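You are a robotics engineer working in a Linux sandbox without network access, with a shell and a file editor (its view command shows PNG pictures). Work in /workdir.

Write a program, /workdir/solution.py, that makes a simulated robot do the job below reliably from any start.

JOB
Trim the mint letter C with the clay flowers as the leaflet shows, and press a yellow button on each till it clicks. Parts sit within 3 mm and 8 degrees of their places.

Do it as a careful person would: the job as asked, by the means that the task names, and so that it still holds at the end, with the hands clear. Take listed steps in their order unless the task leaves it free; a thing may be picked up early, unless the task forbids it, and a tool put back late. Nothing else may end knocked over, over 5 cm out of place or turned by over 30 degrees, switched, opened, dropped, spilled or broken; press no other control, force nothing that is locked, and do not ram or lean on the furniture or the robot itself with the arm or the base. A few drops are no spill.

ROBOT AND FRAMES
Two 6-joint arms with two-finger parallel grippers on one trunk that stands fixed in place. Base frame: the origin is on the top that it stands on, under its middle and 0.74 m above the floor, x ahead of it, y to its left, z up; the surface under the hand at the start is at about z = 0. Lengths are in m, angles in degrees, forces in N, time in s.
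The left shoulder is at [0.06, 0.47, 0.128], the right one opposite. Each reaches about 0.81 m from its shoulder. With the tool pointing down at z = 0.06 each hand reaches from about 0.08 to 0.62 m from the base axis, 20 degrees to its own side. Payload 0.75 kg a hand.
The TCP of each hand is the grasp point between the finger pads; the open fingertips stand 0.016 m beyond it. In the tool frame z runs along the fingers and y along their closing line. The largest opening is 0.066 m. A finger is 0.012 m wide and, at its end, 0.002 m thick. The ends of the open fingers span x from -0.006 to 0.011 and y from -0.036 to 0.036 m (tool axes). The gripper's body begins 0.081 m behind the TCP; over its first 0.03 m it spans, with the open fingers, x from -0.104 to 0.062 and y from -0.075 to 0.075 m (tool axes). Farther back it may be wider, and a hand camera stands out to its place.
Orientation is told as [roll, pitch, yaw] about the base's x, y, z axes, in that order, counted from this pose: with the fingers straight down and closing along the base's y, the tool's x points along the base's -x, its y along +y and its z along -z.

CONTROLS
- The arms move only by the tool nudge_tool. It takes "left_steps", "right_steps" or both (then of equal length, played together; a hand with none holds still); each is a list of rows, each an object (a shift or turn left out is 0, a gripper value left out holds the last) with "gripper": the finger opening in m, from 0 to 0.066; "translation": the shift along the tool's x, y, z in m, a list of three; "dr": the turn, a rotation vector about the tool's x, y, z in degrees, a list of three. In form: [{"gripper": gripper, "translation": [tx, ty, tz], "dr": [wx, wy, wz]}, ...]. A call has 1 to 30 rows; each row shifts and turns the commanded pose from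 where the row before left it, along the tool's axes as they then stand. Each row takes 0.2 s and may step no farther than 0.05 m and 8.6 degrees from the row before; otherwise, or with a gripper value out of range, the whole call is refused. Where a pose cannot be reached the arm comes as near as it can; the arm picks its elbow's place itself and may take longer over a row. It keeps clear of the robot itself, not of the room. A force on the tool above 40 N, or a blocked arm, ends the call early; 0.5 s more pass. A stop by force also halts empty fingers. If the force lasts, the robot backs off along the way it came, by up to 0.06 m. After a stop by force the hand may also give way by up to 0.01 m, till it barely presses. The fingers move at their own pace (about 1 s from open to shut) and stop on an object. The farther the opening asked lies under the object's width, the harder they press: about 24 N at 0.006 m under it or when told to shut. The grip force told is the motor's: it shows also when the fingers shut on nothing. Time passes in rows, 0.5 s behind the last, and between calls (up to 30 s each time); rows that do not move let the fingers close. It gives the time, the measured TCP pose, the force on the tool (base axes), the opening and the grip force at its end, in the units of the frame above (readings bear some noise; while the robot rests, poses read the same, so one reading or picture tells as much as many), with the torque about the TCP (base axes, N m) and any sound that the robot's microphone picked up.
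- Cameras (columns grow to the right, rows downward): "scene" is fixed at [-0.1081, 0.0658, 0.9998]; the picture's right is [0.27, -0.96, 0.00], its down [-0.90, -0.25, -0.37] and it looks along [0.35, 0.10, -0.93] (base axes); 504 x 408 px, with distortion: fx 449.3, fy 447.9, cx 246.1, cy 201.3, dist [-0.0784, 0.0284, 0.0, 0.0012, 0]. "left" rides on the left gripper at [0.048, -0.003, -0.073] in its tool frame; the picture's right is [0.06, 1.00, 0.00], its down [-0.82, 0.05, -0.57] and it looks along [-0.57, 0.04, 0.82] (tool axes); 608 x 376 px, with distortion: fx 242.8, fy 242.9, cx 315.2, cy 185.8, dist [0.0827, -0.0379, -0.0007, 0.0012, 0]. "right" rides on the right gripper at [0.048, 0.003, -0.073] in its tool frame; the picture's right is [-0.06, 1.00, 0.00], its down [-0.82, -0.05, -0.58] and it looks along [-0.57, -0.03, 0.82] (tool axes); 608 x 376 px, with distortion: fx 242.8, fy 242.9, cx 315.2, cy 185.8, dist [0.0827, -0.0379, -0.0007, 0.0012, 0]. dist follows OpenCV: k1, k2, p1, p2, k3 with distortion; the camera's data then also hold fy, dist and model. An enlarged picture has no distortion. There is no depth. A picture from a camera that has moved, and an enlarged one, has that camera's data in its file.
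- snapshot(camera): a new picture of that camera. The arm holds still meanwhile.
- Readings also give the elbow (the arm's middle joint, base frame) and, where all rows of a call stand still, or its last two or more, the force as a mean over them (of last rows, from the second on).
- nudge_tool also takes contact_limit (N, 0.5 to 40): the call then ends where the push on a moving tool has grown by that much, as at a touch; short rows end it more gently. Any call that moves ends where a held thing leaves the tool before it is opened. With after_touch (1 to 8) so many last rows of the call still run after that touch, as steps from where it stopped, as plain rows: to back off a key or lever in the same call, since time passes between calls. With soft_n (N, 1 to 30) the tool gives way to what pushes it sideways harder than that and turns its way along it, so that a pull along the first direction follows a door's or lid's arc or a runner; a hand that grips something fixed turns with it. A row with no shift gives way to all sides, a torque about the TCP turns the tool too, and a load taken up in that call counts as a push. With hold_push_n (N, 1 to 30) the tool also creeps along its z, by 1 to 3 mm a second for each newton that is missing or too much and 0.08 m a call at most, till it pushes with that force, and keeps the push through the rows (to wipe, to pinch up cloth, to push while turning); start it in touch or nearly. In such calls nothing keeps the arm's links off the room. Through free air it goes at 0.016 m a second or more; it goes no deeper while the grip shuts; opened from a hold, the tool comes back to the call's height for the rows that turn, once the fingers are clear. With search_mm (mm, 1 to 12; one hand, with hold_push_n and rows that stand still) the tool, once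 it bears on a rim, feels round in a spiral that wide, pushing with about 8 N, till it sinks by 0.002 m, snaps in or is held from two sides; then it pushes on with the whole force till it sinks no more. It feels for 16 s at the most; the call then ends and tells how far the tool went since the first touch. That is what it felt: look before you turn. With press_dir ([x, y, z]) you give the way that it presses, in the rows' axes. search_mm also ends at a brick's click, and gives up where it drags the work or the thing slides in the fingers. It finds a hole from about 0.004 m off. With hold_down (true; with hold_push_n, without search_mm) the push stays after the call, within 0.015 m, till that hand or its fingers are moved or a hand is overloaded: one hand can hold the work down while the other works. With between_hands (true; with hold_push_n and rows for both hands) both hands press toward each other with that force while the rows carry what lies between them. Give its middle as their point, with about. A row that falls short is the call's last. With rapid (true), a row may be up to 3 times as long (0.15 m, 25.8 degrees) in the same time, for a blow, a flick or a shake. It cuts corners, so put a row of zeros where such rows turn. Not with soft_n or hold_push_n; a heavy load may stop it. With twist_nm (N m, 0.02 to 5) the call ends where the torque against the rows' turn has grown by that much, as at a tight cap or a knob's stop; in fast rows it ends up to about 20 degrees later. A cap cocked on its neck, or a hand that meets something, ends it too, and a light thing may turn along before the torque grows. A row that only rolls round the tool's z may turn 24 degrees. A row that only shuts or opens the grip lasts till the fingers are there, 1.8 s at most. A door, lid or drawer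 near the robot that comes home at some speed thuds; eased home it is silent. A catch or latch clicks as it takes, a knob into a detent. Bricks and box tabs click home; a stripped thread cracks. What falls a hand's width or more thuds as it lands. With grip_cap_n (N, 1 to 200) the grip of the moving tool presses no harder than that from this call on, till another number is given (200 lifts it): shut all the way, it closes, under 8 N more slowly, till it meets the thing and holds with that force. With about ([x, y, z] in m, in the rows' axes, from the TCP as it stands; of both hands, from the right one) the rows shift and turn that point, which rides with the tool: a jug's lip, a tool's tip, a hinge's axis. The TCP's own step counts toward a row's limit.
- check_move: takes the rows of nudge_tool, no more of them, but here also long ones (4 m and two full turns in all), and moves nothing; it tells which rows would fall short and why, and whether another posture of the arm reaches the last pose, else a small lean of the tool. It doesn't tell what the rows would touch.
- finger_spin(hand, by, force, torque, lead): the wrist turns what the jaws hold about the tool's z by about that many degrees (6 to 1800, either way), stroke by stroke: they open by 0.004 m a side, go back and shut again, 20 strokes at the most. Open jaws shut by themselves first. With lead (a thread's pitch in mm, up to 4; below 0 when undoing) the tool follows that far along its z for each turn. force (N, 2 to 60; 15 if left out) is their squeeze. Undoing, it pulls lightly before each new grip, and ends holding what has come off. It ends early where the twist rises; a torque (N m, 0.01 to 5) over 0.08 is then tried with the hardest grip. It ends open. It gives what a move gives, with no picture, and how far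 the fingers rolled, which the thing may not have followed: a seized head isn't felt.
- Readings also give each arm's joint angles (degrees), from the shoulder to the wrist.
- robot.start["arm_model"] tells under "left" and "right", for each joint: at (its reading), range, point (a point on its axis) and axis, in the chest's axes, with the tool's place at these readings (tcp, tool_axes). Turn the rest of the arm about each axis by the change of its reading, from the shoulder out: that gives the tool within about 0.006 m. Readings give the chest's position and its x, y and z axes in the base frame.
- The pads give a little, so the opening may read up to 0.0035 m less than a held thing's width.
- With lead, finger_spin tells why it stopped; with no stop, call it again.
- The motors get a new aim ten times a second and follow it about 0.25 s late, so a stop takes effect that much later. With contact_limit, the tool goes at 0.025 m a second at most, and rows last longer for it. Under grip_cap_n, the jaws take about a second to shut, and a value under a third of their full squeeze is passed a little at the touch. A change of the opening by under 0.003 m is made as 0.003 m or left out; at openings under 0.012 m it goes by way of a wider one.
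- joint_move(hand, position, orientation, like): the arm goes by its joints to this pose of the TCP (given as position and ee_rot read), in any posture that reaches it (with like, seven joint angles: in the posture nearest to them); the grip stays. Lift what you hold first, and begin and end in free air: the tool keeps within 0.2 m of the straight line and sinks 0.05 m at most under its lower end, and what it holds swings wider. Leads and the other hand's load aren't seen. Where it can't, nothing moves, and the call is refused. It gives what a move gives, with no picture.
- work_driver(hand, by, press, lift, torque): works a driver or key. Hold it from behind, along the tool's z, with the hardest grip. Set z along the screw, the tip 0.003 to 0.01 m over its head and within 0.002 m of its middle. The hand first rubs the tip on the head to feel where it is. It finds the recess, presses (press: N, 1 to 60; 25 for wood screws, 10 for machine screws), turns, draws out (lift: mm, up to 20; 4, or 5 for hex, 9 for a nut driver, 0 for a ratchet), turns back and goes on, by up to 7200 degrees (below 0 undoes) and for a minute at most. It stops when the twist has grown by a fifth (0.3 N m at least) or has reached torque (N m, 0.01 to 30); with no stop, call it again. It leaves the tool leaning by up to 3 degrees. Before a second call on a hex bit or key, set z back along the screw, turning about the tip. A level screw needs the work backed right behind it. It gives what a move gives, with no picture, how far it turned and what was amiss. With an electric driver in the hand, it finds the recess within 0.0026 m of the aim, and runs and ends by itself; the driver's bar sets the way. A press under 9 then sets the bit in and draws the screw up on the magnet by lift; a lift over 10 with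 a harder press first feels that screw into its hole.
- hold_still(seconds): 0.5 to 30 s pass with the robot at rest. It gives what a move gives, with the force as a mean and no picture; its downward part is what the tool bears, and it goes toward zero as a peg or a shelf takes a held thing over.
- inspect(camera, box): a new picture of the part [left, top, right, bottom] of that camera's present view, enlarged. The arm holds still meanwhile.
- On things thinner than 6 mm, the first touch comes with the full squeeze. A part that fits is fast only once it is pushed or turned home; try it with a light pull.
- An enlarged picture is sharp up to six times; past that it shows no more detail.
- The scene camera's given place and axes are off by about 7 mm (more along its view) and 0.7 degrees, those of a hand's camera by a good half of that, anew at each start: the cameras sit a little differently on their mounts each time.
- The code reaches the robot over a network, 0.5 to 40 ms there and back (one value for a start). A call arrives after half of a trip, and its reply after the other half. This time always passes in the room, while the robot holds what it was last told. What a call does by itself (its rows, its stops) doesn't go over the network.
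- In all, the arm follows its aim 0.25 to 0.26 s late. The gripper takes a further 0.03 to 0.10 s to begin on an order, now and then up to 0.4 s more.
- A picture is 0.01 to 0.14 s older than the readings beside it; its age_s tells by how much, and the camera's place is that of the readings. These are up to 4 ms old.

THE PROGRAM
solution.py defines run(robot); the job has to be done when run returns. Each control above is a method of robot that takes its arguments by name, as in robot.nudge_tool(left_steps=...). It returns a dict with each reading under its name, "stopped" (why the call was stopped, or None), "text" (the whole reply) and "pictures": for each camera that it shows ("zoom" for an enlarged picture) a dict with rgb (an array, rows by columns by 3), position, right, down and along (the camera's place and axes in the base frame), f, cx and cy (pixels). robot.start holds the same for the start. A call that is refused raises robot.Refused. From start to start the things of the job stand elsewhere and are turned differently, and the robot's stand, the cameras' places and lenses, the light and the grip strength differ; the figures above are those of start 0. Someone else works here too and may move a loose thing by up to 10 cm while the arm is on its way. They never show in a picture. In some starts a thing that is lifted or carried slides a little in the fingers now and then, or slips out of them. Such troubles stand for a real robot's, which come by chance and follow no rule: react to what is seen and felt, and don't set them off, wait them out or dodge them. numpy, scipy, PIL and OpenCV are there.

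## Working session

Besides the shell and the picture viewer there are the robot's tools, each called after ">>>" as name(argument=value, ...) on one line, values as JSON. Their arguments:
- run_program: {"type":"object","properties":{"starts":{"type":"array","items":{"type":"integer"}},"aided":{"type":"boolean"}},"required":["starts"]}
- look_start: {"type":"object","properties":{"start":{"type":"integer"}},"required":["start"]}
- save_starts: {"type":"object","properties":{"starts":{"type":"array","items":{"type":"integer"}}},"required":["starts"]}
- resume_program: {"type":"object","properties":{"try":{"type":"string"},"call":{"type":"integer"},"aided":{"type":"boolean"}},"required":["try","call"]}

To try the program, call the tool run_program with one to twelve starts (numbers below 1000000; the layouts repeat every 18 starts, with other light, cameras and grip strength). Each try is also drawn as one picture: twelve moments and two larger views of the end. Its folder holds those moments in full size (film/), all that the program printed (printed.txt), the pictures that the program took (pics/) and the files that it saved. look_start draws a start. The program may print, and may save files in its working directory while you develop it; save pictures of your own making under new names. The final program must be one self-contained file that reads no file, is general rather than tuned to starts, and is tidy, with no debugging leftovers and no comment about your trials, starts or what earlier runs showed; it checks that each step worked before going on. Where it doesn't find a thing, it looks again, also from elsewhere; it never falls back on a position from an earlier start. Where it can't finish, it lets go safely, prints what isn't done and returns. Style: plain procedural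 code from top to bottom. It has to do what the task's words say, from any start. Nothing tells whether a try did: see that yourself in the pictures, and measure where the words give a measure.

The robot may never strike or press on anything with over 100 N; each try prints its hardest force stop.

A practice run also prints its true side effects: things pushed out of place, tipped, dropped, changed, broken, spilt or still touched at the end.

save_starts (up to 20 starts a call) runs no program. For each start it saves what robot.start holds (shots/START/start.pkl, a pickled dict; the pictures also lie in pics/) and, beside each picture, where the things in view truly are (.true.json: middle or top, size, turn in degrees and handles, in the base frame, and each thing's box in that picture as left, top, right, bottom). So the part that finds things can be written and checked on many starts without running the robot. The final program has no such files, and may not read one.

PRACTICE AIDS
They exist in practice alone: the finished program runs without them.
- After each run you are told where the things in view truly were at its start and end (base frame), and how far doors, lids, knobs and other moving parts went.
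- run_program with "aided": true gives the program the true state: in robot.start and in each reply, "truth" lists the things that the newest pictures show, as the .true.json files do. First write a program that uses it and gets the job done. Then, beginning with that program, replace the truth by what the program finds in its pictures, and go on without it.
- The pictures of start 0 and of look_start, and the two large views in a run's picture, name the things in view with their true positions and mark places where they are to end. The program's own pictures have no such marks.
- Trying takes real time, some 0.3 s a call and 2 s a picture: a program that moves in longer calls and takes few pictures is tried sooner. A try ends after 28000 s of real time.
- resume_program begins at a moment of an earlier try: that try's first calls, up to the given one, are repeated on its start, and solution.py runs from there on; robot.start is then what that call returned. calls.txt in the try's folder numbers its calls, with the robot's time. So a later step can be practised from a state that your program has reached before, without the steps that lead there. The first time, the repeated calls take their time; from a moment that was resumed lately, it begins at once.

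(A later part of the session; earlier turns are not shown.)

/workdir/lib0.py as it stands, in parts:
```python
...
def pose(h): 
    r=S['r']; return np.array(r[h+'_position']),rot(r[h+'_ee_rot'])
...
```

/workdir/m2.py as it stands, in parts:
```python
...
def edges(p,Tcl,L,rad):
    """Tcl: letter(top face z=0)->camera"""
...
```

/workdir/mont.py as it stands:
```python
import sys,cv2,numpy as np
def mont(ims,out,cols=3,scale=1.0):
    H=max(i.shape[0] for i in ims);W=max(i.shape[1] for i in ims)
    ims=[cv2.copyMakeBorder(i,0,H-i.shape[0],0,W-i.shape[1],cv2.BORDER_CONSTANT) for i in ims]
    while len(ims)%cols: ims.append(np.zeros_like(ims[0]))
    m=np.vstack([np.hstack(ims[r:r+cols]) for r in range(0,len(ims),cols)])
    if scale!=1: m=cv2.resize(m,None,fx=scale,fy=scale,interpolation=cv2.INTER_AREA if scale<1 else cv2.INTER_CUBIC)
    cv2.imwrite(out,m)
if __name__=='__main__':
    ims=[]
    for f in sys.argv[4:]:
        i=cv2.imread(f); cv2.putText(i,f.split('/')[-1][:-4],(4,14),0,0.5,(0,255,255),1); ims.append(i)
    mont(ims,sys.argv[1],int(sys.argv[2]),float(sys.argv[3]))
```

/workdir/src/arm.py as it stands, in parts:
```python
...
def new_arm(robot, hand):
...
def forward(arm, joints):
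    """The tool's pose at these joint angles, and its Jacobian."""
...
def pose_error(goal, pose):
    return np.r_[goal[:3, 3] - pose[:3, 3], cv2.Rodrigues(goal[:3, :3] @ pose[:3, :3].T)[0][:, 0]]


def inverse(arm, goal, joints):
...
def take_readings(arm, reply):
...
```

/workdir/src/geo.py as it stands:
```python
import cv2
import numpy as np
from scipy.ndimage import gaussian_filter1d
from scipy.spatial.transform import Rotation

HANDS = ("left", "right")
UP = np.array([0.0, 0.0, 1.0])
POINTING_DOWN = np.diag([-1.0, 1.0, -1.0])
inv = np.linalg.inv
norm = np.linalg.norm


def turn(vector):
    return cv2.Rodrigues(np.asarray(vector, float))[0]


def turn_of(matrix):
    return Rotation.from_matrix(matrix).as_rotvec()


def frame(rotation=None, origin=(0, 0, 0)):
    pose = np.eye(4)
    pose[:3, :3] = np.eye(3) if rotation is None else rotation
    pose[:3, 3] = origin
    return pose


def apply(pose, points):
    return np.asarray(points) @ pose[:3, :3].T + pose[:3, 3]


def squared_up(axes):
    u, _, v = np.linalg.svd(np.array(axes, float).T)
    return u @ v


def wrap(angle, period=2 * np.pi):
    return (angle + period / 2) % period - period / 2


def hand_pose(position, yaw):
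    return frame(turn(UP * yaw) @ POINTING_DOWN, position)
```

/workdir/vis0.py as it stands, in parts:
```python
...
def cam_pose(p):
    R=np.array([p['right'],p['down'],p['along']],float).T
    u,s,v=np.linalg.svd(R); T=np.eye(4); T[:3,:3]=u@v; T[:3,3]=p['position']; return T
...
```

View /workdir/v/a.png

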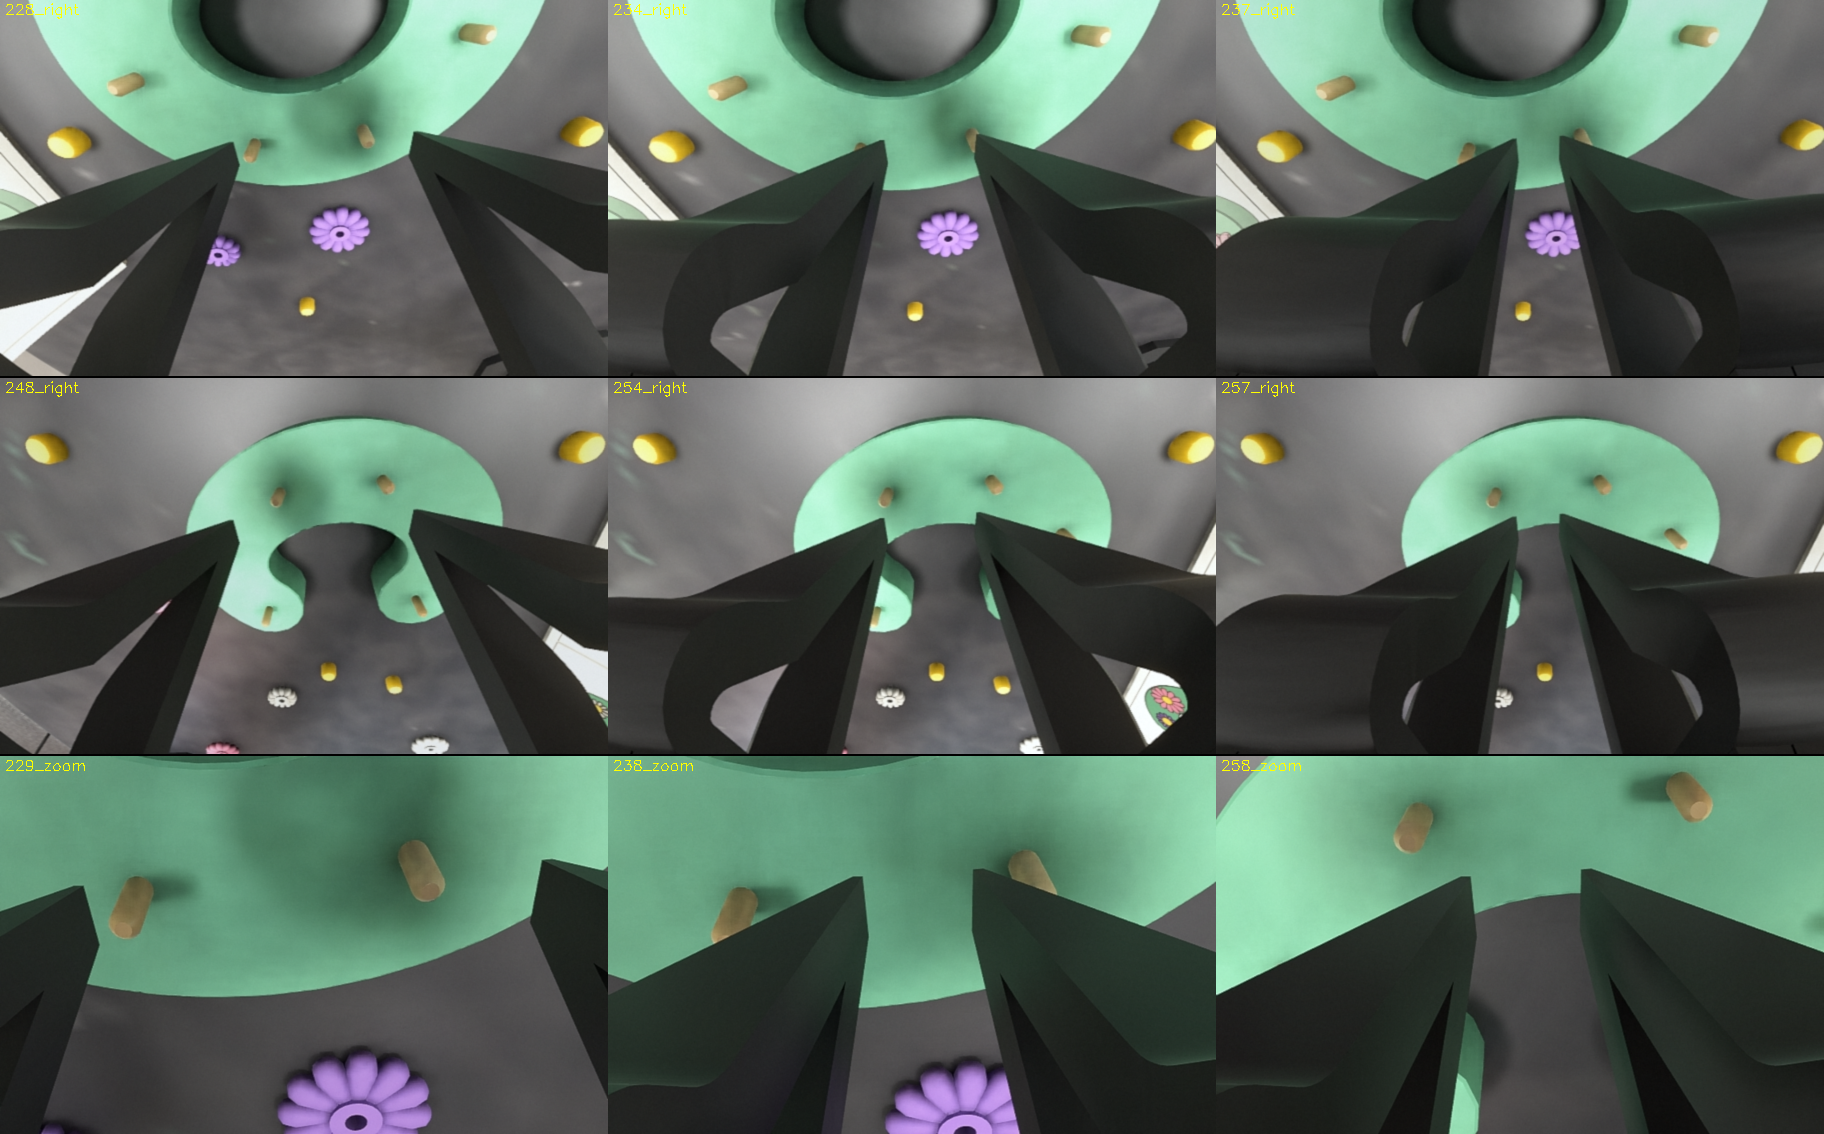

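```bash
cd /workdir && cat > k4.py <<'EOF'
import pickle,sys,types
exec(open('src/geo.py').read()); exec(open('src/arm.py').read())
from vis0 import cam_pose
from scipy.optimize import least_squares
np.set_printoptions(suppress=True,linewidth=200,precision=2)
LOG,PICS=pickle.load(open('runs/003_start6/log.pkl','rb'))
L,PG,Ts=pickle.load(open('letter1.pkl','rb'))
st=pickle.load(open('shots/6/start.pkl','rb'))
arm=new_arm(types.SimpleNamespace(start=st),'right')
Q=[];M=[]
for P in PICS:
    take_readings(arm,P['read']); Q.append(arm['joints']); M.append(inv(arm['pose'])@cam_pose(P['pic']))
Q=np.array(Q); print(np.degrees(Q).min(0),np.degrees(Q).max(0)); print(np.std([m[:3,3] for m in M],0)*1e3)
print([ (k,[t for t in P['truth'] if 'letter' in t['name']][0]['centre'],[t for t in P['truth'] if 'letter' in t['name']][0]['yaw']) for k,P in enumerate(PICS)][::12])
M0=M[0]
def mk(x): return frame(turn(x[:3]),x[3:])
def loads(q):
    T,J=forward(arm,q)
    # levers of wrist / hand weight
    return J,T
def pred(x,q,mode,way):
    J,T=loads(q)
    dq=x[:6].copy()
    com=-0.1*T[:3,2]
    lever=(J[:3].T+np.cross(J[3:].T,com))[:,2]
    if mode>=1: dq=dq+x[18:24]*lever/0.4
    if mode>=2: dq=dq+x[24:30]*way
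    return forward(arm,q+dq)[0]@M0@mk(x[6:12])
ways=np.sign(np.diff(Q,axis=0,prepend=Q[:1]))
for mode in (0,1,2):
    def res(x):
        W=frame(turn([0,0,x[12]]),x[13:16])@PICS[0]['Twl'] if 'Twl' in PICS[0] else None
        t=[t for t in PICS[0]['truth'] if 'letter' in t['name']][0]
        W=frame(turn([0,0,np.radians(t['yaw'])+x[12]]),np.array(t['centre'][:2]+[0.03])+x[13:16])
        r=[]
        for q,T,w in zip(Q,Ts,ways):
            Tt=W@inv(T); Tt[:3,3]=W[:3,3]+(Tt[:3,3]-W[:3,3])*(1+x[16]); e=pose_error(Tt,pred(x,q,mode,w)); r.append(np.r_[e[:3]*1e3,np.degrees(e[3:])*2])
        pri=np.r_[x[:6]/0.05,x[6:9]/0.01,x[9:12]/0.004,x[12]/0.01,x[13:16]/0.001,x[16]/0.005,x[17],x[18:]/0.03]*0.2
        return np.r_[np.ravel(r),pri]
    s=least_squares(res,np.zeros(30),x_scale=0.01,loss='soft_l1')
    r=s.fun[:-30].reshape(-1,6); x=s.x
    print(mode,'rms',r.std(0),'max',abs(r).max(0)); print(' off',np.degrees(x[:6]),'cam',np.degrees(x[6:9]),x[9:12]*1e3,'W',np.degrees(x[12]),x[13:16]*1e3,'sc',x[16]*100,'sag',np.degrees(x[18:24]),'bl',np.degrees(x[24:]))
print(np.c_[np.degrees(Q),r].round(1))
EOF
python3 k4.py
```

```text
[  54.03   34.09   31.68   -0.19   79.08 -114.61] [ 61.28  53.93  64.24   0.31  96.65 148.08]
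[0.25 0.3  0.16]
[(0, [0.364, -0.01, 0.024], -90.0), (12, [0.359, -0.018, 0.024], -85.0), (24, [0.359, -0.018, 0.024], -85.0), (36, [0.359, -0.018, 0.024], -85.0), (48, [0.359, -0.018, 0.024], -85.0)]
0 rms [1.42 2.33 0.36 0.17 0.22 2.03] max [ 8.32 12.08  1.35  0.64  0.98 10.32]
 off [-0.32 -0.11 -1.32  1.3   0.37  1.27] cam [ 0.01 -0.09  0.08] [-4.14 -3.71 11.36] W 6.284511419103715 [-1.65 -3.87  1.35] sc 0.4859140981185313 sag [0. 0. 0. 0. 0. 0.] bl [0. 0. 0. 0. 0. 0.]
1 rms [1.41 2.3  0.3  0.15 0.22 2.03] max [ 8.   12.21  1.12  0.58  0.9  10.31]
 off [-0.29  2.32 -2.17  1.32  0.18  1.36] cam [-0.02 -0.08  0.09] [-4.06 -1.66  8.46] W 6.2110370282950305 [-0.82 -2.07  1.01] sc 0.521955815591542 sag [-0.    1.34 -0.58 -0.06 -0.53 -0.  ] bl [0. 0. 0. 0. 0. 0.]
2 rms [1.41 2.29 0.3  0.15 0.22 2.02] max [ 8.11 12.22  1.1   0.59  0.89 10.23]
 off [-0.3   2.26 -2.1   1.32  0.15  1.26] cam [-0.02 -0.08  0.09] [-4.11 -1.66  8.41] W 6.30723085399989 [-0.84 -2.13  0.96] sc 0.5121667823331242 sag [-0.    1.3  -0.55 -0.08 -0.37 -0.  ] bl [-0.01 -0.   -0.01 -0.    0.   -0.05]
[[  58.5   39.1   49.2   -0.1   91.6   58.5   -4.9  -12.2   -0.2   -0.4   -0.5    9.8]
 [  58.7   53.9   31.7   -0.    94.9   58.7   -8.1  -10.4    0.1    0.2   -0.1   10.2]
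 [  60.    38.2   64.2    0.3   79.1   59.8    0.7   -0.     0.4   -0.3    0.4   -0.4]
 [  57.7   35.3   60.8   -0.1   84.3   12.6   -1.2    0.9    0.3   -0.3   -0.4   -0.6]
 [  55.8   36.2   54.4    0.    87.1  -33.9   -1.8    0.7    0.6   -0.1   -0.    -1.3]
 [  54.8   40.1   51.8    0.1   87.8  -80.7   -0.1   -0.7    0.4    0.2    0.4   -1.2]
 [  55.1   46.6   39.9   -0.1   93.4 -114.6    1.6    0.8   -0.2   -0.2    0.9   -0.4]
 [  54.    34.3   55.4   -0.2   92.2  -37.    -0.6    1.2    1.1   -0.2   -0.2   -0.8]
 [  61.3   34.1   50.8   -0.    94.2   61.8   -0.9    0.1   -0.8   -0.1   -0.7    0.2]
 [  59.9   45.5   40.3    0.1   93.7  104.3    0.1    0.6   -0.1    0.2   -0.     0.4]
 [  58.2   50.5   32.6   -0.2   96.6  148.1    0.9    1.1    0.6    0.6    0.1    0.5]
 [  59.3   41.1   57.    -0.1   83.7   60.4   -0.     0.1    0.1    0.    -0.     0.1]
 [  59.3   41.    57.1   -0.1   83.6   60.3    0.1    0.1    0.1   -0.     0.     0.1]
 [  59.3   41.    57.1   -0.1   83.7   60.3    0.1    0.2    0.2    0.     0.    -0.1]
 [  59.3   41.    57.1   -0.1   83.7   60.2    0.1    0.1    0.1    0.1   -0.     0.1]
 [  59.3   40.9   57.1   -0.    83.7   60.1    0.1    0.1   -0.1   -0.2   -0.     0.1]
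 [  59.3   40.9   56.8   -0.1   83.8   60.     0.1    0.2   -0.3    0.     0.     0.1]
 [  59.2   40.9   56.8   -0.    83.8   60.     0.1    0.2   -0.3   -0.1   -0.     0. ]
 [  59.1   41.    56.4   -0.    83.9   59.9    0.    -0.1   -0.2    0.1   -0.1    0.1]
 [  59.1   41.    56.4   -0.    84.    59.8   -0.    -0.    -0.2    0.1   -0.1    0.1]
 [  59.1   41.    56.4   -0.    84.    59.8   -0.1   -0.    -0.2    0.    -0.1    0.1]
 [  59.1   41.    56.4   -0.    84.    59.8   -0.     0.1   -0.1    0.1   -0.1   -0.1]
 [  59.1   40.9   56.4   -0.    84.    59.8   -0.1    0.1   -0.2    0.1   -0.1   -0. ]
 [  59.2   40.9   56.8   -0.1   83.7   60.     0.1    0.2   -0.2    0.1    0.1   -0.1]
 [  59.3   40.9   57.1   -0.1   83.6   60.    -0.1    0.1   -0.    -0.1    0.1   -0.1]
 [  59.4   40.8   57.2   -0.1   83.6   60.1    0.     0.1   -0.1    0.     0.1   -0.1]
 [  59.5   40.8   57.1   -0.1   83.6   60.2    0.1   -0.     0.2    0.1    0.    -0.1]
 [  59.5   40.8   57.1   -0.1   83.7   60.2    0.1   -0.1    0.3    0.1    0.    -0.1]
 [  59.6   40.7   56.7   -0.1   83.8   60.3    0.2    0.1    0.1    0.     0.2   -0.1]
 [  59.6   40.8   56.    -0.1   84.2   60.4   -0.1    0.1   -0.2    0.1   -0.     0. ]
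 [  59.8   40.8   55.9   -0.1   84.3   60.4    0.1   -0.1   -0.1    0.2    0.    -0.2]
 [  59.8   40.8   55.9   -0.    84.2   60.4    0.    -0.1   -0.1   -0.     0.     0. ]
 [  59.8   40.8   55.9   -0.    84.3   60.4    0.1   -0.2   -0.1    0.1   -0.     0. ]
 [  59.8   40.8   56.2   -0.1   84.1   60.4   -0.1   -0.1   -0.1    0.1   -0.    -0.1]
 [  59.8   40.8   56.2   -0.1   84.    60.4   -0.1   -0.1   -0.2    0.    -0.     0.1]
 [  59.7   40.6   57.    -0.1   83.6   60.5    0.2    0.1   -0.1   -0.1    0.2   -0.1]
 [  59.7   40.7   57.5   -0.    83.4   60.4    0.2   -0.4    0.1   -0.1    0.2    0.1]
 [  59.7   40.7   57.5   -0.    83.4   60.4    0.2   -0.4    0.1   -0.     0.1    0.1]
 [  59.7   40.7   57.5   -0.    83.4   60.4    0.3   -0.4    0.3    0.     0.2    0. ]
 [  59.7   40.7   57.4   -0.1   83.7   60.4    0.2   -0.2   -0.1    0.1   -0.     0.1]
 [  59.7   40.5   57.6   -0.    83.8   60.4    0.2   -0.    -0.    -0.1    0.     0.1]
 [  59.7   40.7   56.9   -0.    84.4   60.4    0.1   -0.2   -0.1    0.    -0.    -0.1]
 [  59.7   40.6   56.9   -0.    84.4   60.4    0.2   -0.4   -0.     0.    -0.     0. ]
 [  59.6   40.6   57.    -0.    84.4   60.4    0.    -0.1   -0.1    0.    -0.1    0.1]
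 [  59.6   40.5   57.1   -0.1   84.2   60.4   -0.     0.    -0.1   -0.1    0.    -0. ]
 [  59.6   40.5   57.    -0.    84.2   60.3    0.     0.    -0.1   -0.1   -0.     0.1]
 [  59.6   40.4   57.2   -0.    84.    60.4    0.2    0.1    0.1   -0.1    0.1   -0.1]
 [  59.6   40.5   56.9   -0.    83.9   60.4    0.1   -0.4   -0.3    0.     0.1    0. ]
 [  59.6   40.4   57.6   -0.1   83.4   60.4    0.1   -0.     0.3    0.1    0.1   -0.1]]
```

```bash
cd /workdir && sed -i 's/^Q=\[\];M=\[\]/PICS=PICS[2:13]; Ts=Ts[2:13]; Q=[];M=[]/; s/^print(\[ (k.*$//; s/^M0=M\[0\]/M0=M[0]; M0[:3,3]=np.mean([m[:3,3] for m in M],0); print(M0)/' k4.py && python3 k4.py; python3 -c "
import pickle; st=pickle.load(open('shots/6/start.pkl','rb')); print(st['arm_model']['right']); print(st.keys())"
```

```text
[  54.03   34.09   32.61   -0.19   79.08 -114.61] [ 61.28  50.46  64.24   0.31  96.65 148.08]
[0.39 0.5  0.16]
[[-0.06 -0.82 -0.57  0.05]
 [ 1.   -0.05 -0.03  0.  ]
 [-0.   -0.58  0.82 -0.07]
 [ 0.    0.    0.    1.  ]]
0 rms [0.77 0.54 0.54 0.3  0.39 0.64] max [1.77 1.03 1.35 0.72 0.86 1.07]
 off [-0.22 -0.55 -0.32  1.29 -0.18  2.75] cam [ 0.04 -0.12  0.11] [-2.87 -3.25 10.06] W 0.02795523795370393 [1.76 2.88 1.45] sc 0.587603381678163 sag [0. 0. 0. 0. 0. 0.] bl [0. 0. 0. 0. 0. 0.]
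1 rms [0.78 0.49 0.5  0.28 0.39 0.64] max [1.8  0.86 1.1  0.71 0.81 1.08]
 off [-0.2   0.72 -0.7   1.3  -0.28  2.85] cam [ 0.01 -0.11  0.11] [-2.8  -2.4   8.81] W -0.06229679618148052 [2.04 3.55 1.3 ] sc 0.5803632856409217 sag [ 0.    0.77 -0.36 -0.16 -0.6  -0.  ] bl [0. 0. 0. 0. 0. 0.]
2 rms [0.71 0.48 0.38 0.31 0.39 0.54] max [1.37 0.83 0.7  0.64 0.79 0.96]
 off [-0.23  0.07 -0.56  1.3  -0.45  2.56] cam [ 0.02 -0.09  0.12] [-2.86 -2.19  8.68] W 0.16365127967820473 [2.09 3.39 0.95] sc 0.32395871079782534 sag [-0.    0.29 -0.4  -0.13 -0.36 -0.  ] bl [-0.02 -0.05 -0.07 -0.03 -0.08 -0.21]
[[  60.    38.2   64.2    0.3   79.1   59.8    0.9    0.1   -0.1   -0.2    0.5   -0.1]
 [  57.7   35.3   60.8   -0.1   84.3   12.6   -0.4    0.5    0.5   -0.3   -0.4   -0.1]
 [  55.8   36.2   54.4    0.    87.1  -33.9   -0.8    0.4    0.2   -0.3   -0.    -0.8]
 [  54.8   40.1   51.8    0.1   87.8  -80.7    0.5   -0.7    0.     0.2    0.4   -0.7]
 [  55.1   46.6   39.9   -0.1   93.4 -114.6    1.4    0.4   -0.3   -0.2    0.8    0.2]
 [  54.    34.3   55.4   -0.2   92.2  -37.    -0.1    0.8    0.5   -0.1   -0.2   -1. ]
 [  61.3   34.1   50.8   -0.    94.2   61.8   -1.3    0.    -0.7   -0.1   -0.7    0.1]
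 [  59.9   45.5   40.3    0.1   93.7  104.3   -0.1   -0.3   -0.3    0.5   -0.1    0.3]
 [  58.2   50.5   32.6   -0.2   96.6  148.1    0.1   -0.5    0.5    0.6    0.     0.4]
 [  59.3   41.1   57.    -0.1   83.7   60.4   -0.1   -0.4   -0.2    0.2    0.     0.7]
 [  59.3   41.    57.1   -0.1   83.6   60.3    0.1   -0.5   -0.1    0.1   -0.     0.7]]
{'at': [51.48, 14.65, 0.0, 72.16, -0.01, 93.98, 51.39], 'range': [[-175.0, 175.0], [-104.0, 70.0], [0.0, 0.0], [2.0, 178.0], [-175.0, 175.0], [-105.0, 126.0], [-175.0, 175.0]], 'point': [[0.06, -0.47, -0.048], [0.06, -0.47, 0.0], [0.06, -0.47, 0.0], [0.1431, -0.3656, 0.2752], [0.2675, -0.2093, 0.2863], [0.3297, -0.1312, 0.2919], [0.3288, -0.1323, 0.1872]], 'axis': [[0.0, 0.0, 1.0], [-0.7824, 0.6228, 0.0], [0.0, 0.0, 0.0], [-0.7824, 0.6228, 0.0], [0.6218, 0.7812, 0.0556], [-0.7824, 0.6228, -0.0001], [-0.0085, -0.0109, -0.9999]], 'slides': [False, False, False, False, False, False, False], 'tcp': [0.3281, -0.1334, 0.0922], 'tool_axes': [[-1.0, -0.0007, 0.0078], [-0.0008, 0.9999, -0.0109], [-0.0077, -0.0109, -0.9999]]}
dict_keys(['stopped', 'text', 't', 'left_position', 'left_ee_rot', 'left_force', 'left_wrist_torque', 'left_gripper_width', 'left_grip_force', 'left_joint angles', 'left_elbow', 'right_position', 'right_ee_rot', 'right_force', 'right_wrist_torque', 'right_gripper_width', 'right_grip_force', 'right_joint angles', 'right_elbow', 'chest position', 'chest axes', 'pictures', 'arm_model'])
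```

```bash
cd /workdir && python3 - <<'EOF'
s=open('k4.py').read()
s=s.replace("Q=np.array(Q);","M0=inv(arm['aim'])@cam_pose(st['pictures']['right']); Q=[inverse(arm,cam_pose(P['pic'])@inv(M0),q) for P,q in zip(PICS,Q)]; print([P['pic']['age_s'] for P in PICS]); Q=np.array(Q);")
s=s.replace("M0=M[0]; M0[:3,3]=np.mean([m[:3,3] for m in M],0); print(M0)","print(M0*1e3)")
open('k4.py','w').write(s)
EOF
python3 k4.py
```

```text
[0.051, 0.054, 0.048, 0.051, 0.055, 0.023, 0.025, 0.028, 0.031, 0.023, 0.047]
[  54.07   34.11   33.47   -0.22   79.13 -114.52] [ 61.25  49.96  64.12   0.26  96.3  148.18]
[0.39 0.5  0.16]
[[ -59.28 -817.32 -573.12   48.21]
 [ 998.24  -48.11  -34.63    2.53]
 [   0.73 -574.17  818.74  -73.4 ]
 [   0.      0.      0.   1000.  ]]
0 rms [0.86 0.56 0.61 0.29 0.41 0.66] max [1.72 1.29 1.64 0.6  0.81 1.1 ]
 off [-0.25 -0.58 -0.01  1.28 -0.49  2.9 ] cam [ 0.03 -0.12  0.12] [-2.77 -2.8   9.44] W -0.14018447226780326 [1.42 2.43 1.25] sc 0.3200762104694346 sag [0. 0. 0. 0. 0. 0.] bl [0. 0. 0. 0. 0. 0.]
1 rms [0.88 0.49 0.54 0.27 0.41 0.66] max [1.74 1.07 1.29 0.6  0.84 1.1 ]
 off [-0.23  0.93 -0.04  1.29 -0.6   3.02] cam [ 0.   -0.11  0.12] [-2.7  -1.79  7.83] W -0.2556963198213838 [1.78 3.22 1.1 ] sc 0.42354714093606133 sag [-0.    0.91  0.17 -0.15 -0.38 -0.  ] bl [0. 0. 0. 0. 0. 0.]
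2 rms [0.83 0.47 0.4  0.31 0.42 0.53] max [1.66 1.03 0.83 0.62 0.78 1.  ]
 off [-0.27  0.28  0.49  1.29 -0.81  2.61] cam [ 0.   -0.08  0.13] [-2.81 -1.59  7.82] W 0.07711294477168382 [1.8  2.91 0.71] sc 0.09074864971080653 sag [-0.    0.46  0.53 -0.11 -0.03 -0.  ] bl [-0.03 -0.05 -0.09 -0.02 -0.09 -0.24]
[[  60.    38.2   64.1    0.3   79.1   60.     1.3   -0.1   -0.1   -0.2    0.5   -0.1]
 [  57.8   35.4   60.5   -0.1   84.4   12.6   -0.7    0.4    0.6   -0.2   -0.4   -0.2]
 [  55.9   36.1   54.6    0.1   87.1  -33.9   -0.6    0.6    0.1   -0.4   -0.1   -0.8]
 [  54.9   39.9   52.1    0.2   87.8  -80.5    0.7   -0.5   -0.     0.3    0.4   -0.6]
 [  55.1   46.3   40.3   -0.    93.4 -114.5    1.3    0.3   -0.3   -0.2    0.7    0.3]
 [  54.1   34.1   55.6   -0.1   92.1  -36.9   -0.2    1.     0.6   -0.2   -0.3   -1. ]
 [  61.3   34.1   50.7   -0.    94.3   61.8   -1.7    0.1   -0.8   -0.    -0.8    0.1]
 [  59.9   45.4   40.4    0.1   93.7  104.4   -0.2   -0.4   -0.     0.6   -0.2    0.3]
 [  58.2   50.    33.5   -0.2   96.3  148.2    0.2   -0.4    0.3    0.5    0.1    0.5]
 [  59.3   41.1   56.9   -0.1   83.7   60.4   -0.1   -0.3   -0.2    0.1    0.     0.6]
 [  59.3   41.    57.1   -0.1   83.7   60.3    0.    -0.4   -0.2    0.1    0.     0.6]]
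```

```bash
cd /workdir && cat runs/006_start6/pics/228_right.json; echo; cat runs/006_start6/pics/229_zoom.json; echo; python3 - <<'EOF'
import pickle,json,numpy as np,itertools
log=pickle.load(open('runs/006_start6/log.pkl','rb'))
for i,(n,kw,r) in enumerate(log):
    if n=='inspect' : print(i,kw['box'],[l[2]['right_gripper_width'] for l in log[:i] if 'right_gripper_width' in l[2]][-1],end='; ')
L,PG,Ts=pickle.load(open('letter1.pkl','rb'))
print()
for s in range(18):
    th=json.load(open(f'shots/{s}/pics/000_scene.true.json'))['things']
    let=[t for t in th if 'letter' in t['name']]
    if not let: continue
    let=let[0]; a=np.radians(let['yaw']); W=L@np.array([[np.cos(a),np.sin(a)],[-np.sin(a),np.cos(a)]])+let['centre'][:2]
    P=[t for t in th if 'flower' in t['name']]
    dl=min(np.linalg.norm(W-t['centre'][:2],axis=1).min()-t['size'][0]/2 for t in P)
    dp=min(np.linalg.norm(np.subtract(a['centre'][:2],b['centre'][:2]))-a['size'][0]/2-b['size'][0]/2 for a,b in itertools.combinations(P,2))
    print(s,len(P),'gap letter',round(dl*1e3),'gap parts',round(dp*1e3),let['centre'],let['yaw'])
EOF
```

```text
{"position": [0.3561, -0.0225, 0.1536], "right": [-0.9979, 0.0628, 0.0109], "down": [0.0583, 0.8279, 0.5579], "along": [0.026, 0.5574, -0.8298], "f": 242.8, "cx": 315.2, "cy": 185.8, "fy": 242.9, "dist": [0.0827, -0.0379, -0.0007, 0.0012, 0], "model": "radial", "age_s": 0.04}
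{"position": [0.3561, -0.0225, 0.1536], "right": [-0.9979, 0.0628, 0.0109], "down": [0.0583, 0.8279, 0.5579], "along": [0.026, 0.5574, -0.8298], "f": 626.3, "cx": 292.6, "cy": 241.7, "age_s": 0.027}
125 [233, 57, 399, 224] 0.0659; 129 [245, 109, 393, 256] 0.0659; 133 [209, 0, 412, 155] 0.0659; 137 [226, 55, 406, 234] 0.0659; 143 [233, 52, 401, 220] 0.0659; 147 [243, 107, 391, 254] 0.0659; 151 [208, 0, 409, 157] 0.0659; 155 [222, 55, 399, 232] 0.0659; 161 [253, 75, 376, 198] 0.0659; 165 [262, 130, 373, 241] 0.0659; 169 [237, 0, 388, 132] 0.0659; 173 [247, 81, 381, 215] 0.0659; 179 [233, 56, 398, 222] 0.0659; 183 [243, 108, 391, 255] 0.0659; 187 [208, 0, 409, 153] 0.0659; 191 [224, 55, 402, 232] 0.0659; 200 [200, 110, 440, 220] 0.0659; 203 [200, 110, 440, 220] 0.0489; 206 [200, 110, 440, 220] 0.034; 209 [200, 110, 440, 220] 0.0159; 212 [200, 110, 440, 220] 0.0; 219 [200, 110, 440, 220] 0.0659; 222 [200, 110, 440, 220] 0.0489; 225 [200, 110, 440, 220] 0.034; 228 [200, 110, 440, 220] 0.0159; 231 [200, 110, 440, 220] 0.0; 
0 12 gap letter 24 gap parts 51 [0.35, 0.059, 0.024] -90.0
1 12 gap letter 38 gap parts 38 [0.24, -0.087, 0.024] -97.0
2 12 gap letter 35 gap parts 31 [0.264, -0.025, 0.024] -91.0
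3 12 gap letter 33 gap parts 41 [0.311, -0.026, 0.024] -91.0
4 12 gap letter 47 gap parts 26 [0.316, -0.067, 0.024] -160.0
5 12 gap letter 44 gap parts 32 [0.249, -0.045, 0.024] -80.0
6 12 gap letter 42 gap parts 52 [0.364, -0.01, 0.024] -90.0
7 12 gap letter 50 gap parts 36 [0.3, -0.041, 0.024] -90.0
8 12 gap letter 39 gap parts 52 [0.341, -0.069, 0.024] -102.0
9 11 gap letter 64 gap parts 56 [0.285, -0.106, 0.024] -75.0
10 12 gap letter 77 gap parts 36 [0.28, -0.009, 0.024] 120.0
11 12 gap letter 29 gap parts 27 [0.365, -0.171, 0.024] 5.0
12 12 gap letter 47 gap parts 29 [0.309, -0.029, 0.024] 15.0
13 12 gap letter 100 gap parts 71 [0.283, -0.072, 0.024] -115.0
14 12 gap letter 43 gap parts 43 [0.233, 0.039, 0.024] -100.0
15 12 gap letter 50 gap parts 22 [0.22, -0.075, 0.024] -70.0
16 12 gap letter 49 gap parts 22 [0.357, 0.055, 0.024] 107.0
17 12 gap letter 84 gap parts 26 [0.351, -0.089, 0.024] -100.0
```

```bash
cd /workdir && cat > src/see.py <<'EOF'


# ---- Pictures ----

# Each colour: its log(red / green) and log(blue / green), and the mix of channels that sets it off.
COLOURS = {"white": ((0.05, -0.03), (1, -1, 1)), "mint": ((-0.30, -0.20), (0, 1, 0)),
           "pink": ((0.40, 0.12), (2, -2, 0)), "purple": ((0.28, 0.44), (0, -1.5, 1.5)),
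           "yellow": ((0.15, -0.85), (0.5, 0.5, -1))}


def view_of(picture):
    rgb = picture["rgb"].astype(np.float32)
    tint = np.log((rgb[..., [0, 2]] + 4) / (rgb[..., [1]] + 4))
    nearest = np.argmin([((tint - np.float32(own)) ** 2).sum(2) for own, _ in COLOURS.values()], 0)
    return {"rgb": rgb, "colour": np.where(rgb.max(2) > 45, nearest, -1), "clear": np.ones(rgb.shape[:2], np.uint8),
            "focus": np.array([picture["f"], picture.get("fy", picture["f"])]),
            "centre": np.array([picture["cx"], picture["cy"]]), "dist": picture.get("dist", [0] * 5),
            "camera": frame(squared_up([picture["right"], picture["down"], picture["along"]]), picture["position"])}


def shows(view, *colours):
    return np.isin(view["colour"], [list(COLOURS).index(colour) for colour in colours])


def project(view, points):
    """Pixels of points given in the camera's frame."""
    flat = points[..., :2] / np.maximum(points[..., 2:], 1e-3)
    square = np.minimum((flat ** 2).sum(-1, keepdims=True), 2.5)
    k1, k2, p1, p2, k3 = view["dist"]
    flat = flat * (1 + square * (k1 + square * (k2 + square * k3)) + 2 * (np.clip(flat, -2, 2) @ [p2, p1])[..., None])
    return (flat + square * [p2, p1]) * view["focus"] + view["centre"]


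def sample(image, pixels, smooth=True):
    return cv2.remap(image if smooth else image.astype(np.uint8), np.clip(pixels, -9e3, 9e3).astype(np.float32), None,
                     cv2.INTER_LINEAR if smooth else cv2.INTER_NEAREST)


def outline(view, shape, pose):
    """A shape's edge points in a picture: their pixels, outward normals and how they move with its pose."""
    points, tangents = shape["points"], shape["tangents"]
    if shape.get("convex"):
        hull = cv2.convexHull(project(view, apply(pose, points)).astype(np.float32), returnPoints=False)[:, 0]
        points, tangents = points[hull], tangents[hull]
    pixels = project(view, apply(pose, points))
    slopes = np.stack([project(view, apply(pose, points + 1e-5 * axis)) - pixels for axis in np.eye(3)], 2) / 1e-5
    normals = np.einsum("nij,nj->ni", slopes, tangents) @ [[0, 1], [-1, 0]]
    normals /= norm(normals, axis=1)[:, None] + 1e-9
    if shape.get("convex"):
        normals *= np.sign(((pixels - pixels.mean(0)) * normals).sum(1))[:, None]
    pull = np.einsum("ni,nij->nj", normals, slopes)
    clear = sample(view["clear"], pixels[None], False)[0] > 0
    return pixels[clear], normals[clear], np.hstack([pull, np.cross(points, pull)])[clear]


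def edge_offsets(layers, pixels, normals, reach):
    """How far along each normal the picture's edge lies, within reach; NaN where there is none."""
    steps = np.arange(-reach.max() - 4, reach.max() + 4, 0.5)
    lines = pixels[:, None] + steps[:, None] * normals[:, None]
    contrast, inside, outside = layers
    fall = -gaussian_filter1d(sample(contrast, lines), 1.8, axis=1, order=1)
    fits = np.roll(sample(inside, lines, False), 5, 1) & np.roll(sample(outside, lines, False), -5, 1)
    peak = (fall >= np.roll(fall, 1, 1)) & (fall > np.roll(fall, -1, 1)) & (fall > 2) & (fits > 0)
    score = np.where(peak & (np.abs(steps) <= reach[:, None]), fall / (1 + (steps / reach[:, None]) ** 2), 0)
    best, row = np.clip(score.argmax(1), 1, len(steps) - 2), np.arange(len(pixels))
    before, at, after = (fall[row, best + k] for k in (-1, 0, 1))
    offsets = steps[best] + 0.25 * (before - after) / np.minimum(before - 2 * at + after, -1e-6)
    return np.where(score.max(1) > 0, offsets, np.nan)


def edge_layers(view, colour):
    """The image whose fall marks an edge of this colour, and the pixels that may lie inside and outside it."""
    clear = view["clear"] > 0
    if colour == "dark":
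        return -3 * view["rgb"].max(2), view["rgb"].max(2) < 90, clear
    outside = shows(view, "mint", "white") | (view["colour"] < 0) if colour == "mint" else clear
    return view["rgb"] @ np.float32(COLOURS[colour][1]), shows(view, colour) & clear, outside & clear


def fit(view, shape, colour, guess, spread):
    """Fits a shape's pose in the camera's frame to the picture's edges. The guess has the covariance spread."""
    layers = edge_layers(view, colour)
    shift, left, agreeing = np.zeros(6), spread, np.zeros(1, bool)
    for tightening in 0.6 ** np.arange(9):
        pixels, normals, pull = outline(view, shape, guess @ nudge(shift))
        if len(pixels) < 8:
            break
        scale = norm(pull[:, :3], axis=1) * 0.001
        doubt = np.sqrt(np.einsum("ni,ij,nj->n", pull, spread, pull))
        reach = np.maximum(np.minimum(2.5 * doubt, 50) * tightening, 1.5 + 0.5 * scale)
        offsets = edge_offsets(layers, pixels, normals, reach)
        agreeing = np.abs(offsets) < 0.6 + 0.3 * scale
        found = np.isfinite(offsets)
        wanted = np.nan_to_num(offsets) + pull @ shift
        for _ in range(4):
            weight = found / (1 + ((wanted - pull @ shift) / (0.3 * reach)) ** 2)
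            weight *= min(1, 30 / max(found.sum(), 1)) / (0.2 ** 2 + (0.06 * scale) ** 2)
            left = inv(inv(spread) + pull.T @ (pull * weight[:, None]))
            shift = left @ (pull.T @ (weight * wanted))
    return {"pose": guess @ nudge(shift), "shift": shift, "spread": left,
            "count": agreeing.sum(), "share": agreeing.mean()}
EOF
cat >> src/geo.py <<'EOF'


def nudge(shift):
    """The pose change given by three lengths and a rotation vector."""
    return frame(turn(shift[3:]), shift[:3])


def spread_of(lengths, degrees):
    return np.diag(np.r_[np.broadcast_to(lengths, 3), np.radians(np.broadcast_to(degrees, 3))] ** 2)
EOF
cat > dev.py <<'EOF'
import json,pickle,glob,sys,types,os
for _f in ('geo','arm','see'): exec(open(f'/workdir/src/{_f}.py').read())
from scipy.optimize import least_squares
from mont import mont
np.set_printoptions(suppress=True,linewidth=200,precision=2)
def loadpic(f):
    p=json.load(open(f[:-4]+'.json')); p['rgb']=cv2.imread(f)[:,:,::-1].copy(); return p
def draw(view,shape,colour,pose,z=2,im=None):
    if im is None: im=cv2.resize(view['rgb'][:,:,::-1].astype(np.uint8),None,fx=z,fy=z,interpolation=cv2.INTER_CUBIC)
    px,n,pull=outline(view,shape,pose)
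    if len(px)==0: return im
    sc=norm(pull[:,:3],axis=1)*1e-3
    off=edge_offsets(edge_layers(view,colour),px,n,1.5+0.5*sc)
    for p,o,s in zip(px,off,sc):
        cv2.circle(im,tuple(np.round(((p+0.5)*z-0.5)*8).astype(int)),8,(255,0,0) if abs(o)<0.6+0.3*s else (0,0,255),-1,cv2.LINE_AA,3)
    return im
EOF
cat > f1.py <<'EOF'
from dev import *
st=pickle.load(open('shots/6/start.pkl','rb')); arm=new_arm(types.SimpleNamespace(start=st),'right')
M0=inv(arm['pose'])@view_of(st['pictures']['right'])['camera']
op=[.0659,.0489,.034,.0159,0]
V=[(view_of(loadpic(f'runs/006_start6/pics/{n}_zoom.png')),o) for n,o in zip((229,232,235,238,241,249,252,255,258,261),op*2)]
def shape(x,o):
    A=np.array([x[0],0.00115,0.016]);B=np.array([x[0],0,0.016]);C=np.array([x[1],0,0.016+x[2]]);D=np.array([x[3],x[4],-0.009]);E=np.array([x[5],x[6],0.001])
    P=[];T=[]
    for s in (1,-1):
        for a,b,n in ((D,A,14),(B,C,8),(C,E,10)):
            for t in np.linspace(0.08,0.92,n):
                p=a+(b-a)*t+[0,o/2+x[7],0]; P.append(p*[1,s,1]); T.append((b-a)*[1,s,1]*s)
    return {'points':np.array(P),'tangents':np.array(T)}
x=np.array([0.005,-0.005,0,0.008,0.011,-0.007,0,0.0]); pose=inv(M0)@frame(None,[0.0065,0,-0.0056])
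for it,rad in enumerate((25,15,8,4,3,3)):
    E=[]
    for v,o in V:
        if o==0: continue
        sh=shape(x,o); px=project(v,apply(pose,sh['points'])); ok=sample(v['clear'],px[None],False)[0]>0
        px,n,pull=outline(v,sh,pose); off=edge_offsets(edge_layers(v,'dark'),px,n,np.full(len(px),rad*1.0)); g=np.isfinite(off)
        E.append((v,o,np.where(ok)[0][g],(px+off[:,None]*n)[g],n[g]))
    def res(y):
        r=[((project(v,apply(pose@nudge(y[8:]),shape(y[:8],o)['points'][i]))-e)*n).sum(1) for v,o,i,e,n in E]
        return np.r_[np.concatenate(r),(y[0]+y[1])*1e4,y[2]*1e4,y[11:]*30]
    s=least_squares(res,np.r_[x,np.zeros(6)],x_scale=1e-3,loss='cauchy',f_scale=rad/4); x=s.x[:8]; pose=pose@nudge(s.x[8:])
    print(len(s.fun),np.median(abs(s.fun)),x*1e3,(M0@pose)[:3,3]*1e3,np.degrees(turn_of((M0@pose)[:3,:3])))
mont([draw(v,shape(x,o),'dark',pose,1) for v,o in V[:4]+V[8:]],'v/a.png',3)
EOF
python3 f1.py
```

```text
452 0.47324777994183564 [ 5.14 -5.14  0.04  9.96 13.13 -9.8   1.29 -0.1 ] [ 6.04  2.28 -5.64] [-0.97  1.11 -0.05]
454 0.21075669696970042 [ 5.12 -5.12 -0.02 10.32 13.7  -9.92  1.45 -0.07] [ 5.84  2.61 -5.48] [ 0.    1.93 -0.04]
448 0.1885509008541132 [  5.1   -5.1   -0.01  10.22  13.32 -10.16   1.48  -0.07] [ 5.99  2.61 -5.52] [-0.    1.37 -0.05]
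447 0.19007675803544583 [  5.1   -5.1   -0.    10.11  13.33 -10.21   1.47  -0.07] [ 6.05  2.61 -5.52] [-0.01  1.15 -0.06]
446 0.18509089602974144 [  5.1   -5.1   -0.    10.08  13.3  -10.26   1.48  -0.07] [ 6.07  2.61 -5.53] [-0.01  1.06 -0.06]
446 0.18532583094543284 [  5.1   -5.1   -0.    10.07  13.29 -10.28   1.49  -0.07] [ 6.08  2.61 -5.53] [-0.01  1.03 -0.06]
```

View /workdir/v/a.png

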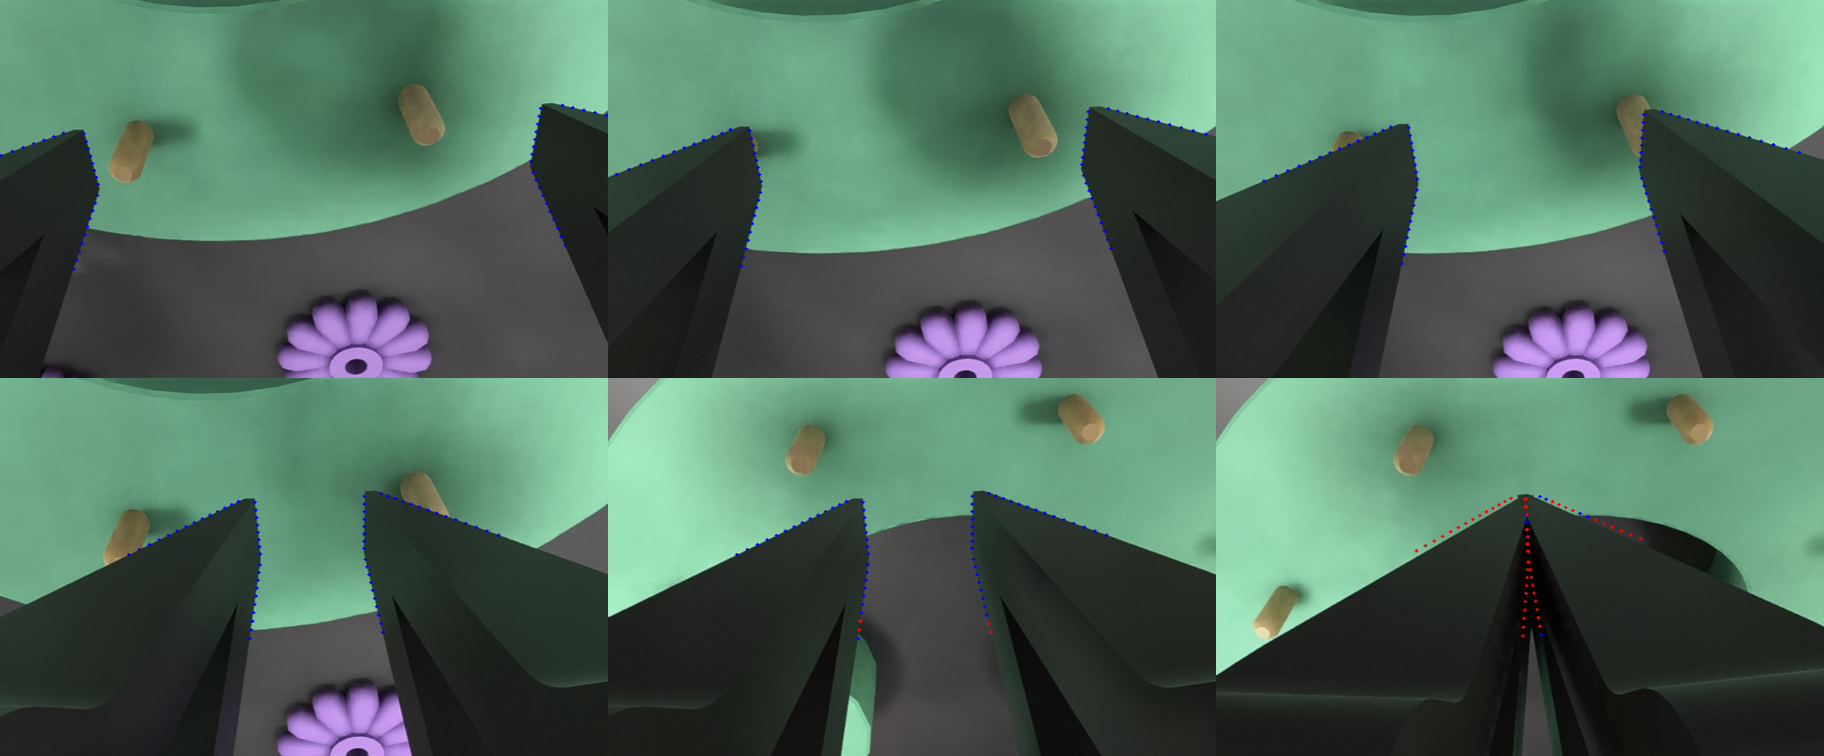

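```bash
cd /workdir && sed -i 's/y\[2\]\*1e4,y\[11:\]\*30/(y[11:]+turn_of((M0@pose)[:3,:3]))*1e4/' f1.py && cat >> f1.py <<'EOF'
out=[];ims=[]
for i in range(18):
    st=pickle.load(open(f'shots/{i}/start.pkl','rb'))
    for h in HANDS:
        arm=new_arm(types.SimpleNamespace(start=st),h); v=view_of(st['pictures'][h]); M=inv(arm['pose'])@v['camera']
        f=fit(v,shape(x,0.066),'dark',inv(M),spread_of(0.005,0.3)); d=M@f['pose']
        out.append(np.r_[d[:3,3]*1e3,np.degrees(turn_of(d[:3,:3])),f['share'],np.sqrt(np.diag(f['spread']))[:3]*1e3])
        if f['share']<0.85: ims.append(draw(v,shape(x,0.066),'dark',f['pose'],2)[100:500,300:1000])
out=np.array(out); print(out[:12]); g=out[out[:,6]>0.7]; print(len(g),g.mean(0),g.std(0),abs(g).max(0)); print(out[:,6])
if ims: mont(ims[:6],'v/a.png',3,0.8)
EOF
python3 f1.py
```

```text
451 1.1076304788119504 [ 5.1  -5.1   0.19 10.09 11.95 -9.72  1.13 -0.04] [ 6.23  2.49 -5.43] [-0.02 -0.    0.03]
458 0.23408418949251852 [  5.12  -5.12   0.25   9.55  13.41 -10.63   1.52  -0.08] [ 6.37  2.62 -5.66] [ 0.  0. -0.]
447 0.22087989133350144 [  5.1   -5.1    0.2    9.56  13.34 -10.65   1.52  -0.07] [ 6.36  2.63 -5.62] [ 0.  0. -0.]
446 0.21724020933902277 [  5.1   -5.1    0.18   9.54  13.38 -10.65   1.52  -0.07] [ 6.37  2.62 -5.61] [ 0. -0. -0.]
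444 0.2136640015613669 [  5.1   -5.1    0.18   9.56  13.32 -10.65   1.52  -0.07] [ 6.37  2.62 -5.62] [ 0. -0. -0.]
446 0.21983654641341566 [  5.1   -5.1    0.17   9.55  13.36 -10.65   1.52  -0.07] [ 6.37  2.62 -5.61] [ 0.  0. -0.]
[[ 7.65  0.07 -2.26 -0.04 -0.06  0.17  1.    0.03  0.11  0.08]
 [12.42  2.76 -8.89 -0.01 -0.66 -0.14  0.98  0.03  0.11  0.07]
 [ 3.55  0.85  2.36  0.06 -0.48  0.01  1.    0.04  0.11  0.09]
 [ 2.55 -0.68  0.83 -0.1   0.2  -0.05  1.    0.04  0.11  0.09]
 [ 4.61 -0.66 -1.65  0.45  0.08 -1.53  0.72  0.04  0.11  0.12]
 [ 2.1   0.14 -6.99  0.18 -0.18 -0.36  1.    0.03  0.11  0.08]
 [ 5.53 -2.84 -2.39 -0.95 -0.55  2.55  0.7   0.04  0.12  0.09]
 [ 4.04  3.56  2.71  0.72  0.57 -0.45  0.52  0.05  0.12  0.09]
 [ 1.62  0.9  -0.82  0.04 -0.29  0.04  1.    0.04  0.11  0.09]
 [ 4.23  1.69 -9.35 -0.11  0.05 -0.03  1.    0.03  0.11  0.07]
 [10.67  1.07 -3.31  0.43 -0.32 -0.34  0.8   0.04  0.11  0.08]
 [ 4.31  0.2  -5.74 -0.03 -0.12 -0.26  0.98  0.03  0.11  0.08]]
33 [ 4.64  0.17 -2.06  0.03 -0.24 -0.07  0.96  0.03  0.11  0.09] [3.28 1.85 4.47 0.27 0.25 0.63 0.08 0.   0.   0.01] [12.42  3.91  9.8   0.95  0.66  2.55  1.    0.04  0.12  0.12]
[1.   0.98 1.   1.   0.72 1.   0.7  0.52 1.   1.   0.8  0.98 1.   1.   1.   0.97 1.   1.   1.   1.   1.   1.   1.   1.   0.75 0.98 1.   1.   0.38 0.97 0.3  1.   1.   1.   1.   0.98]
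```

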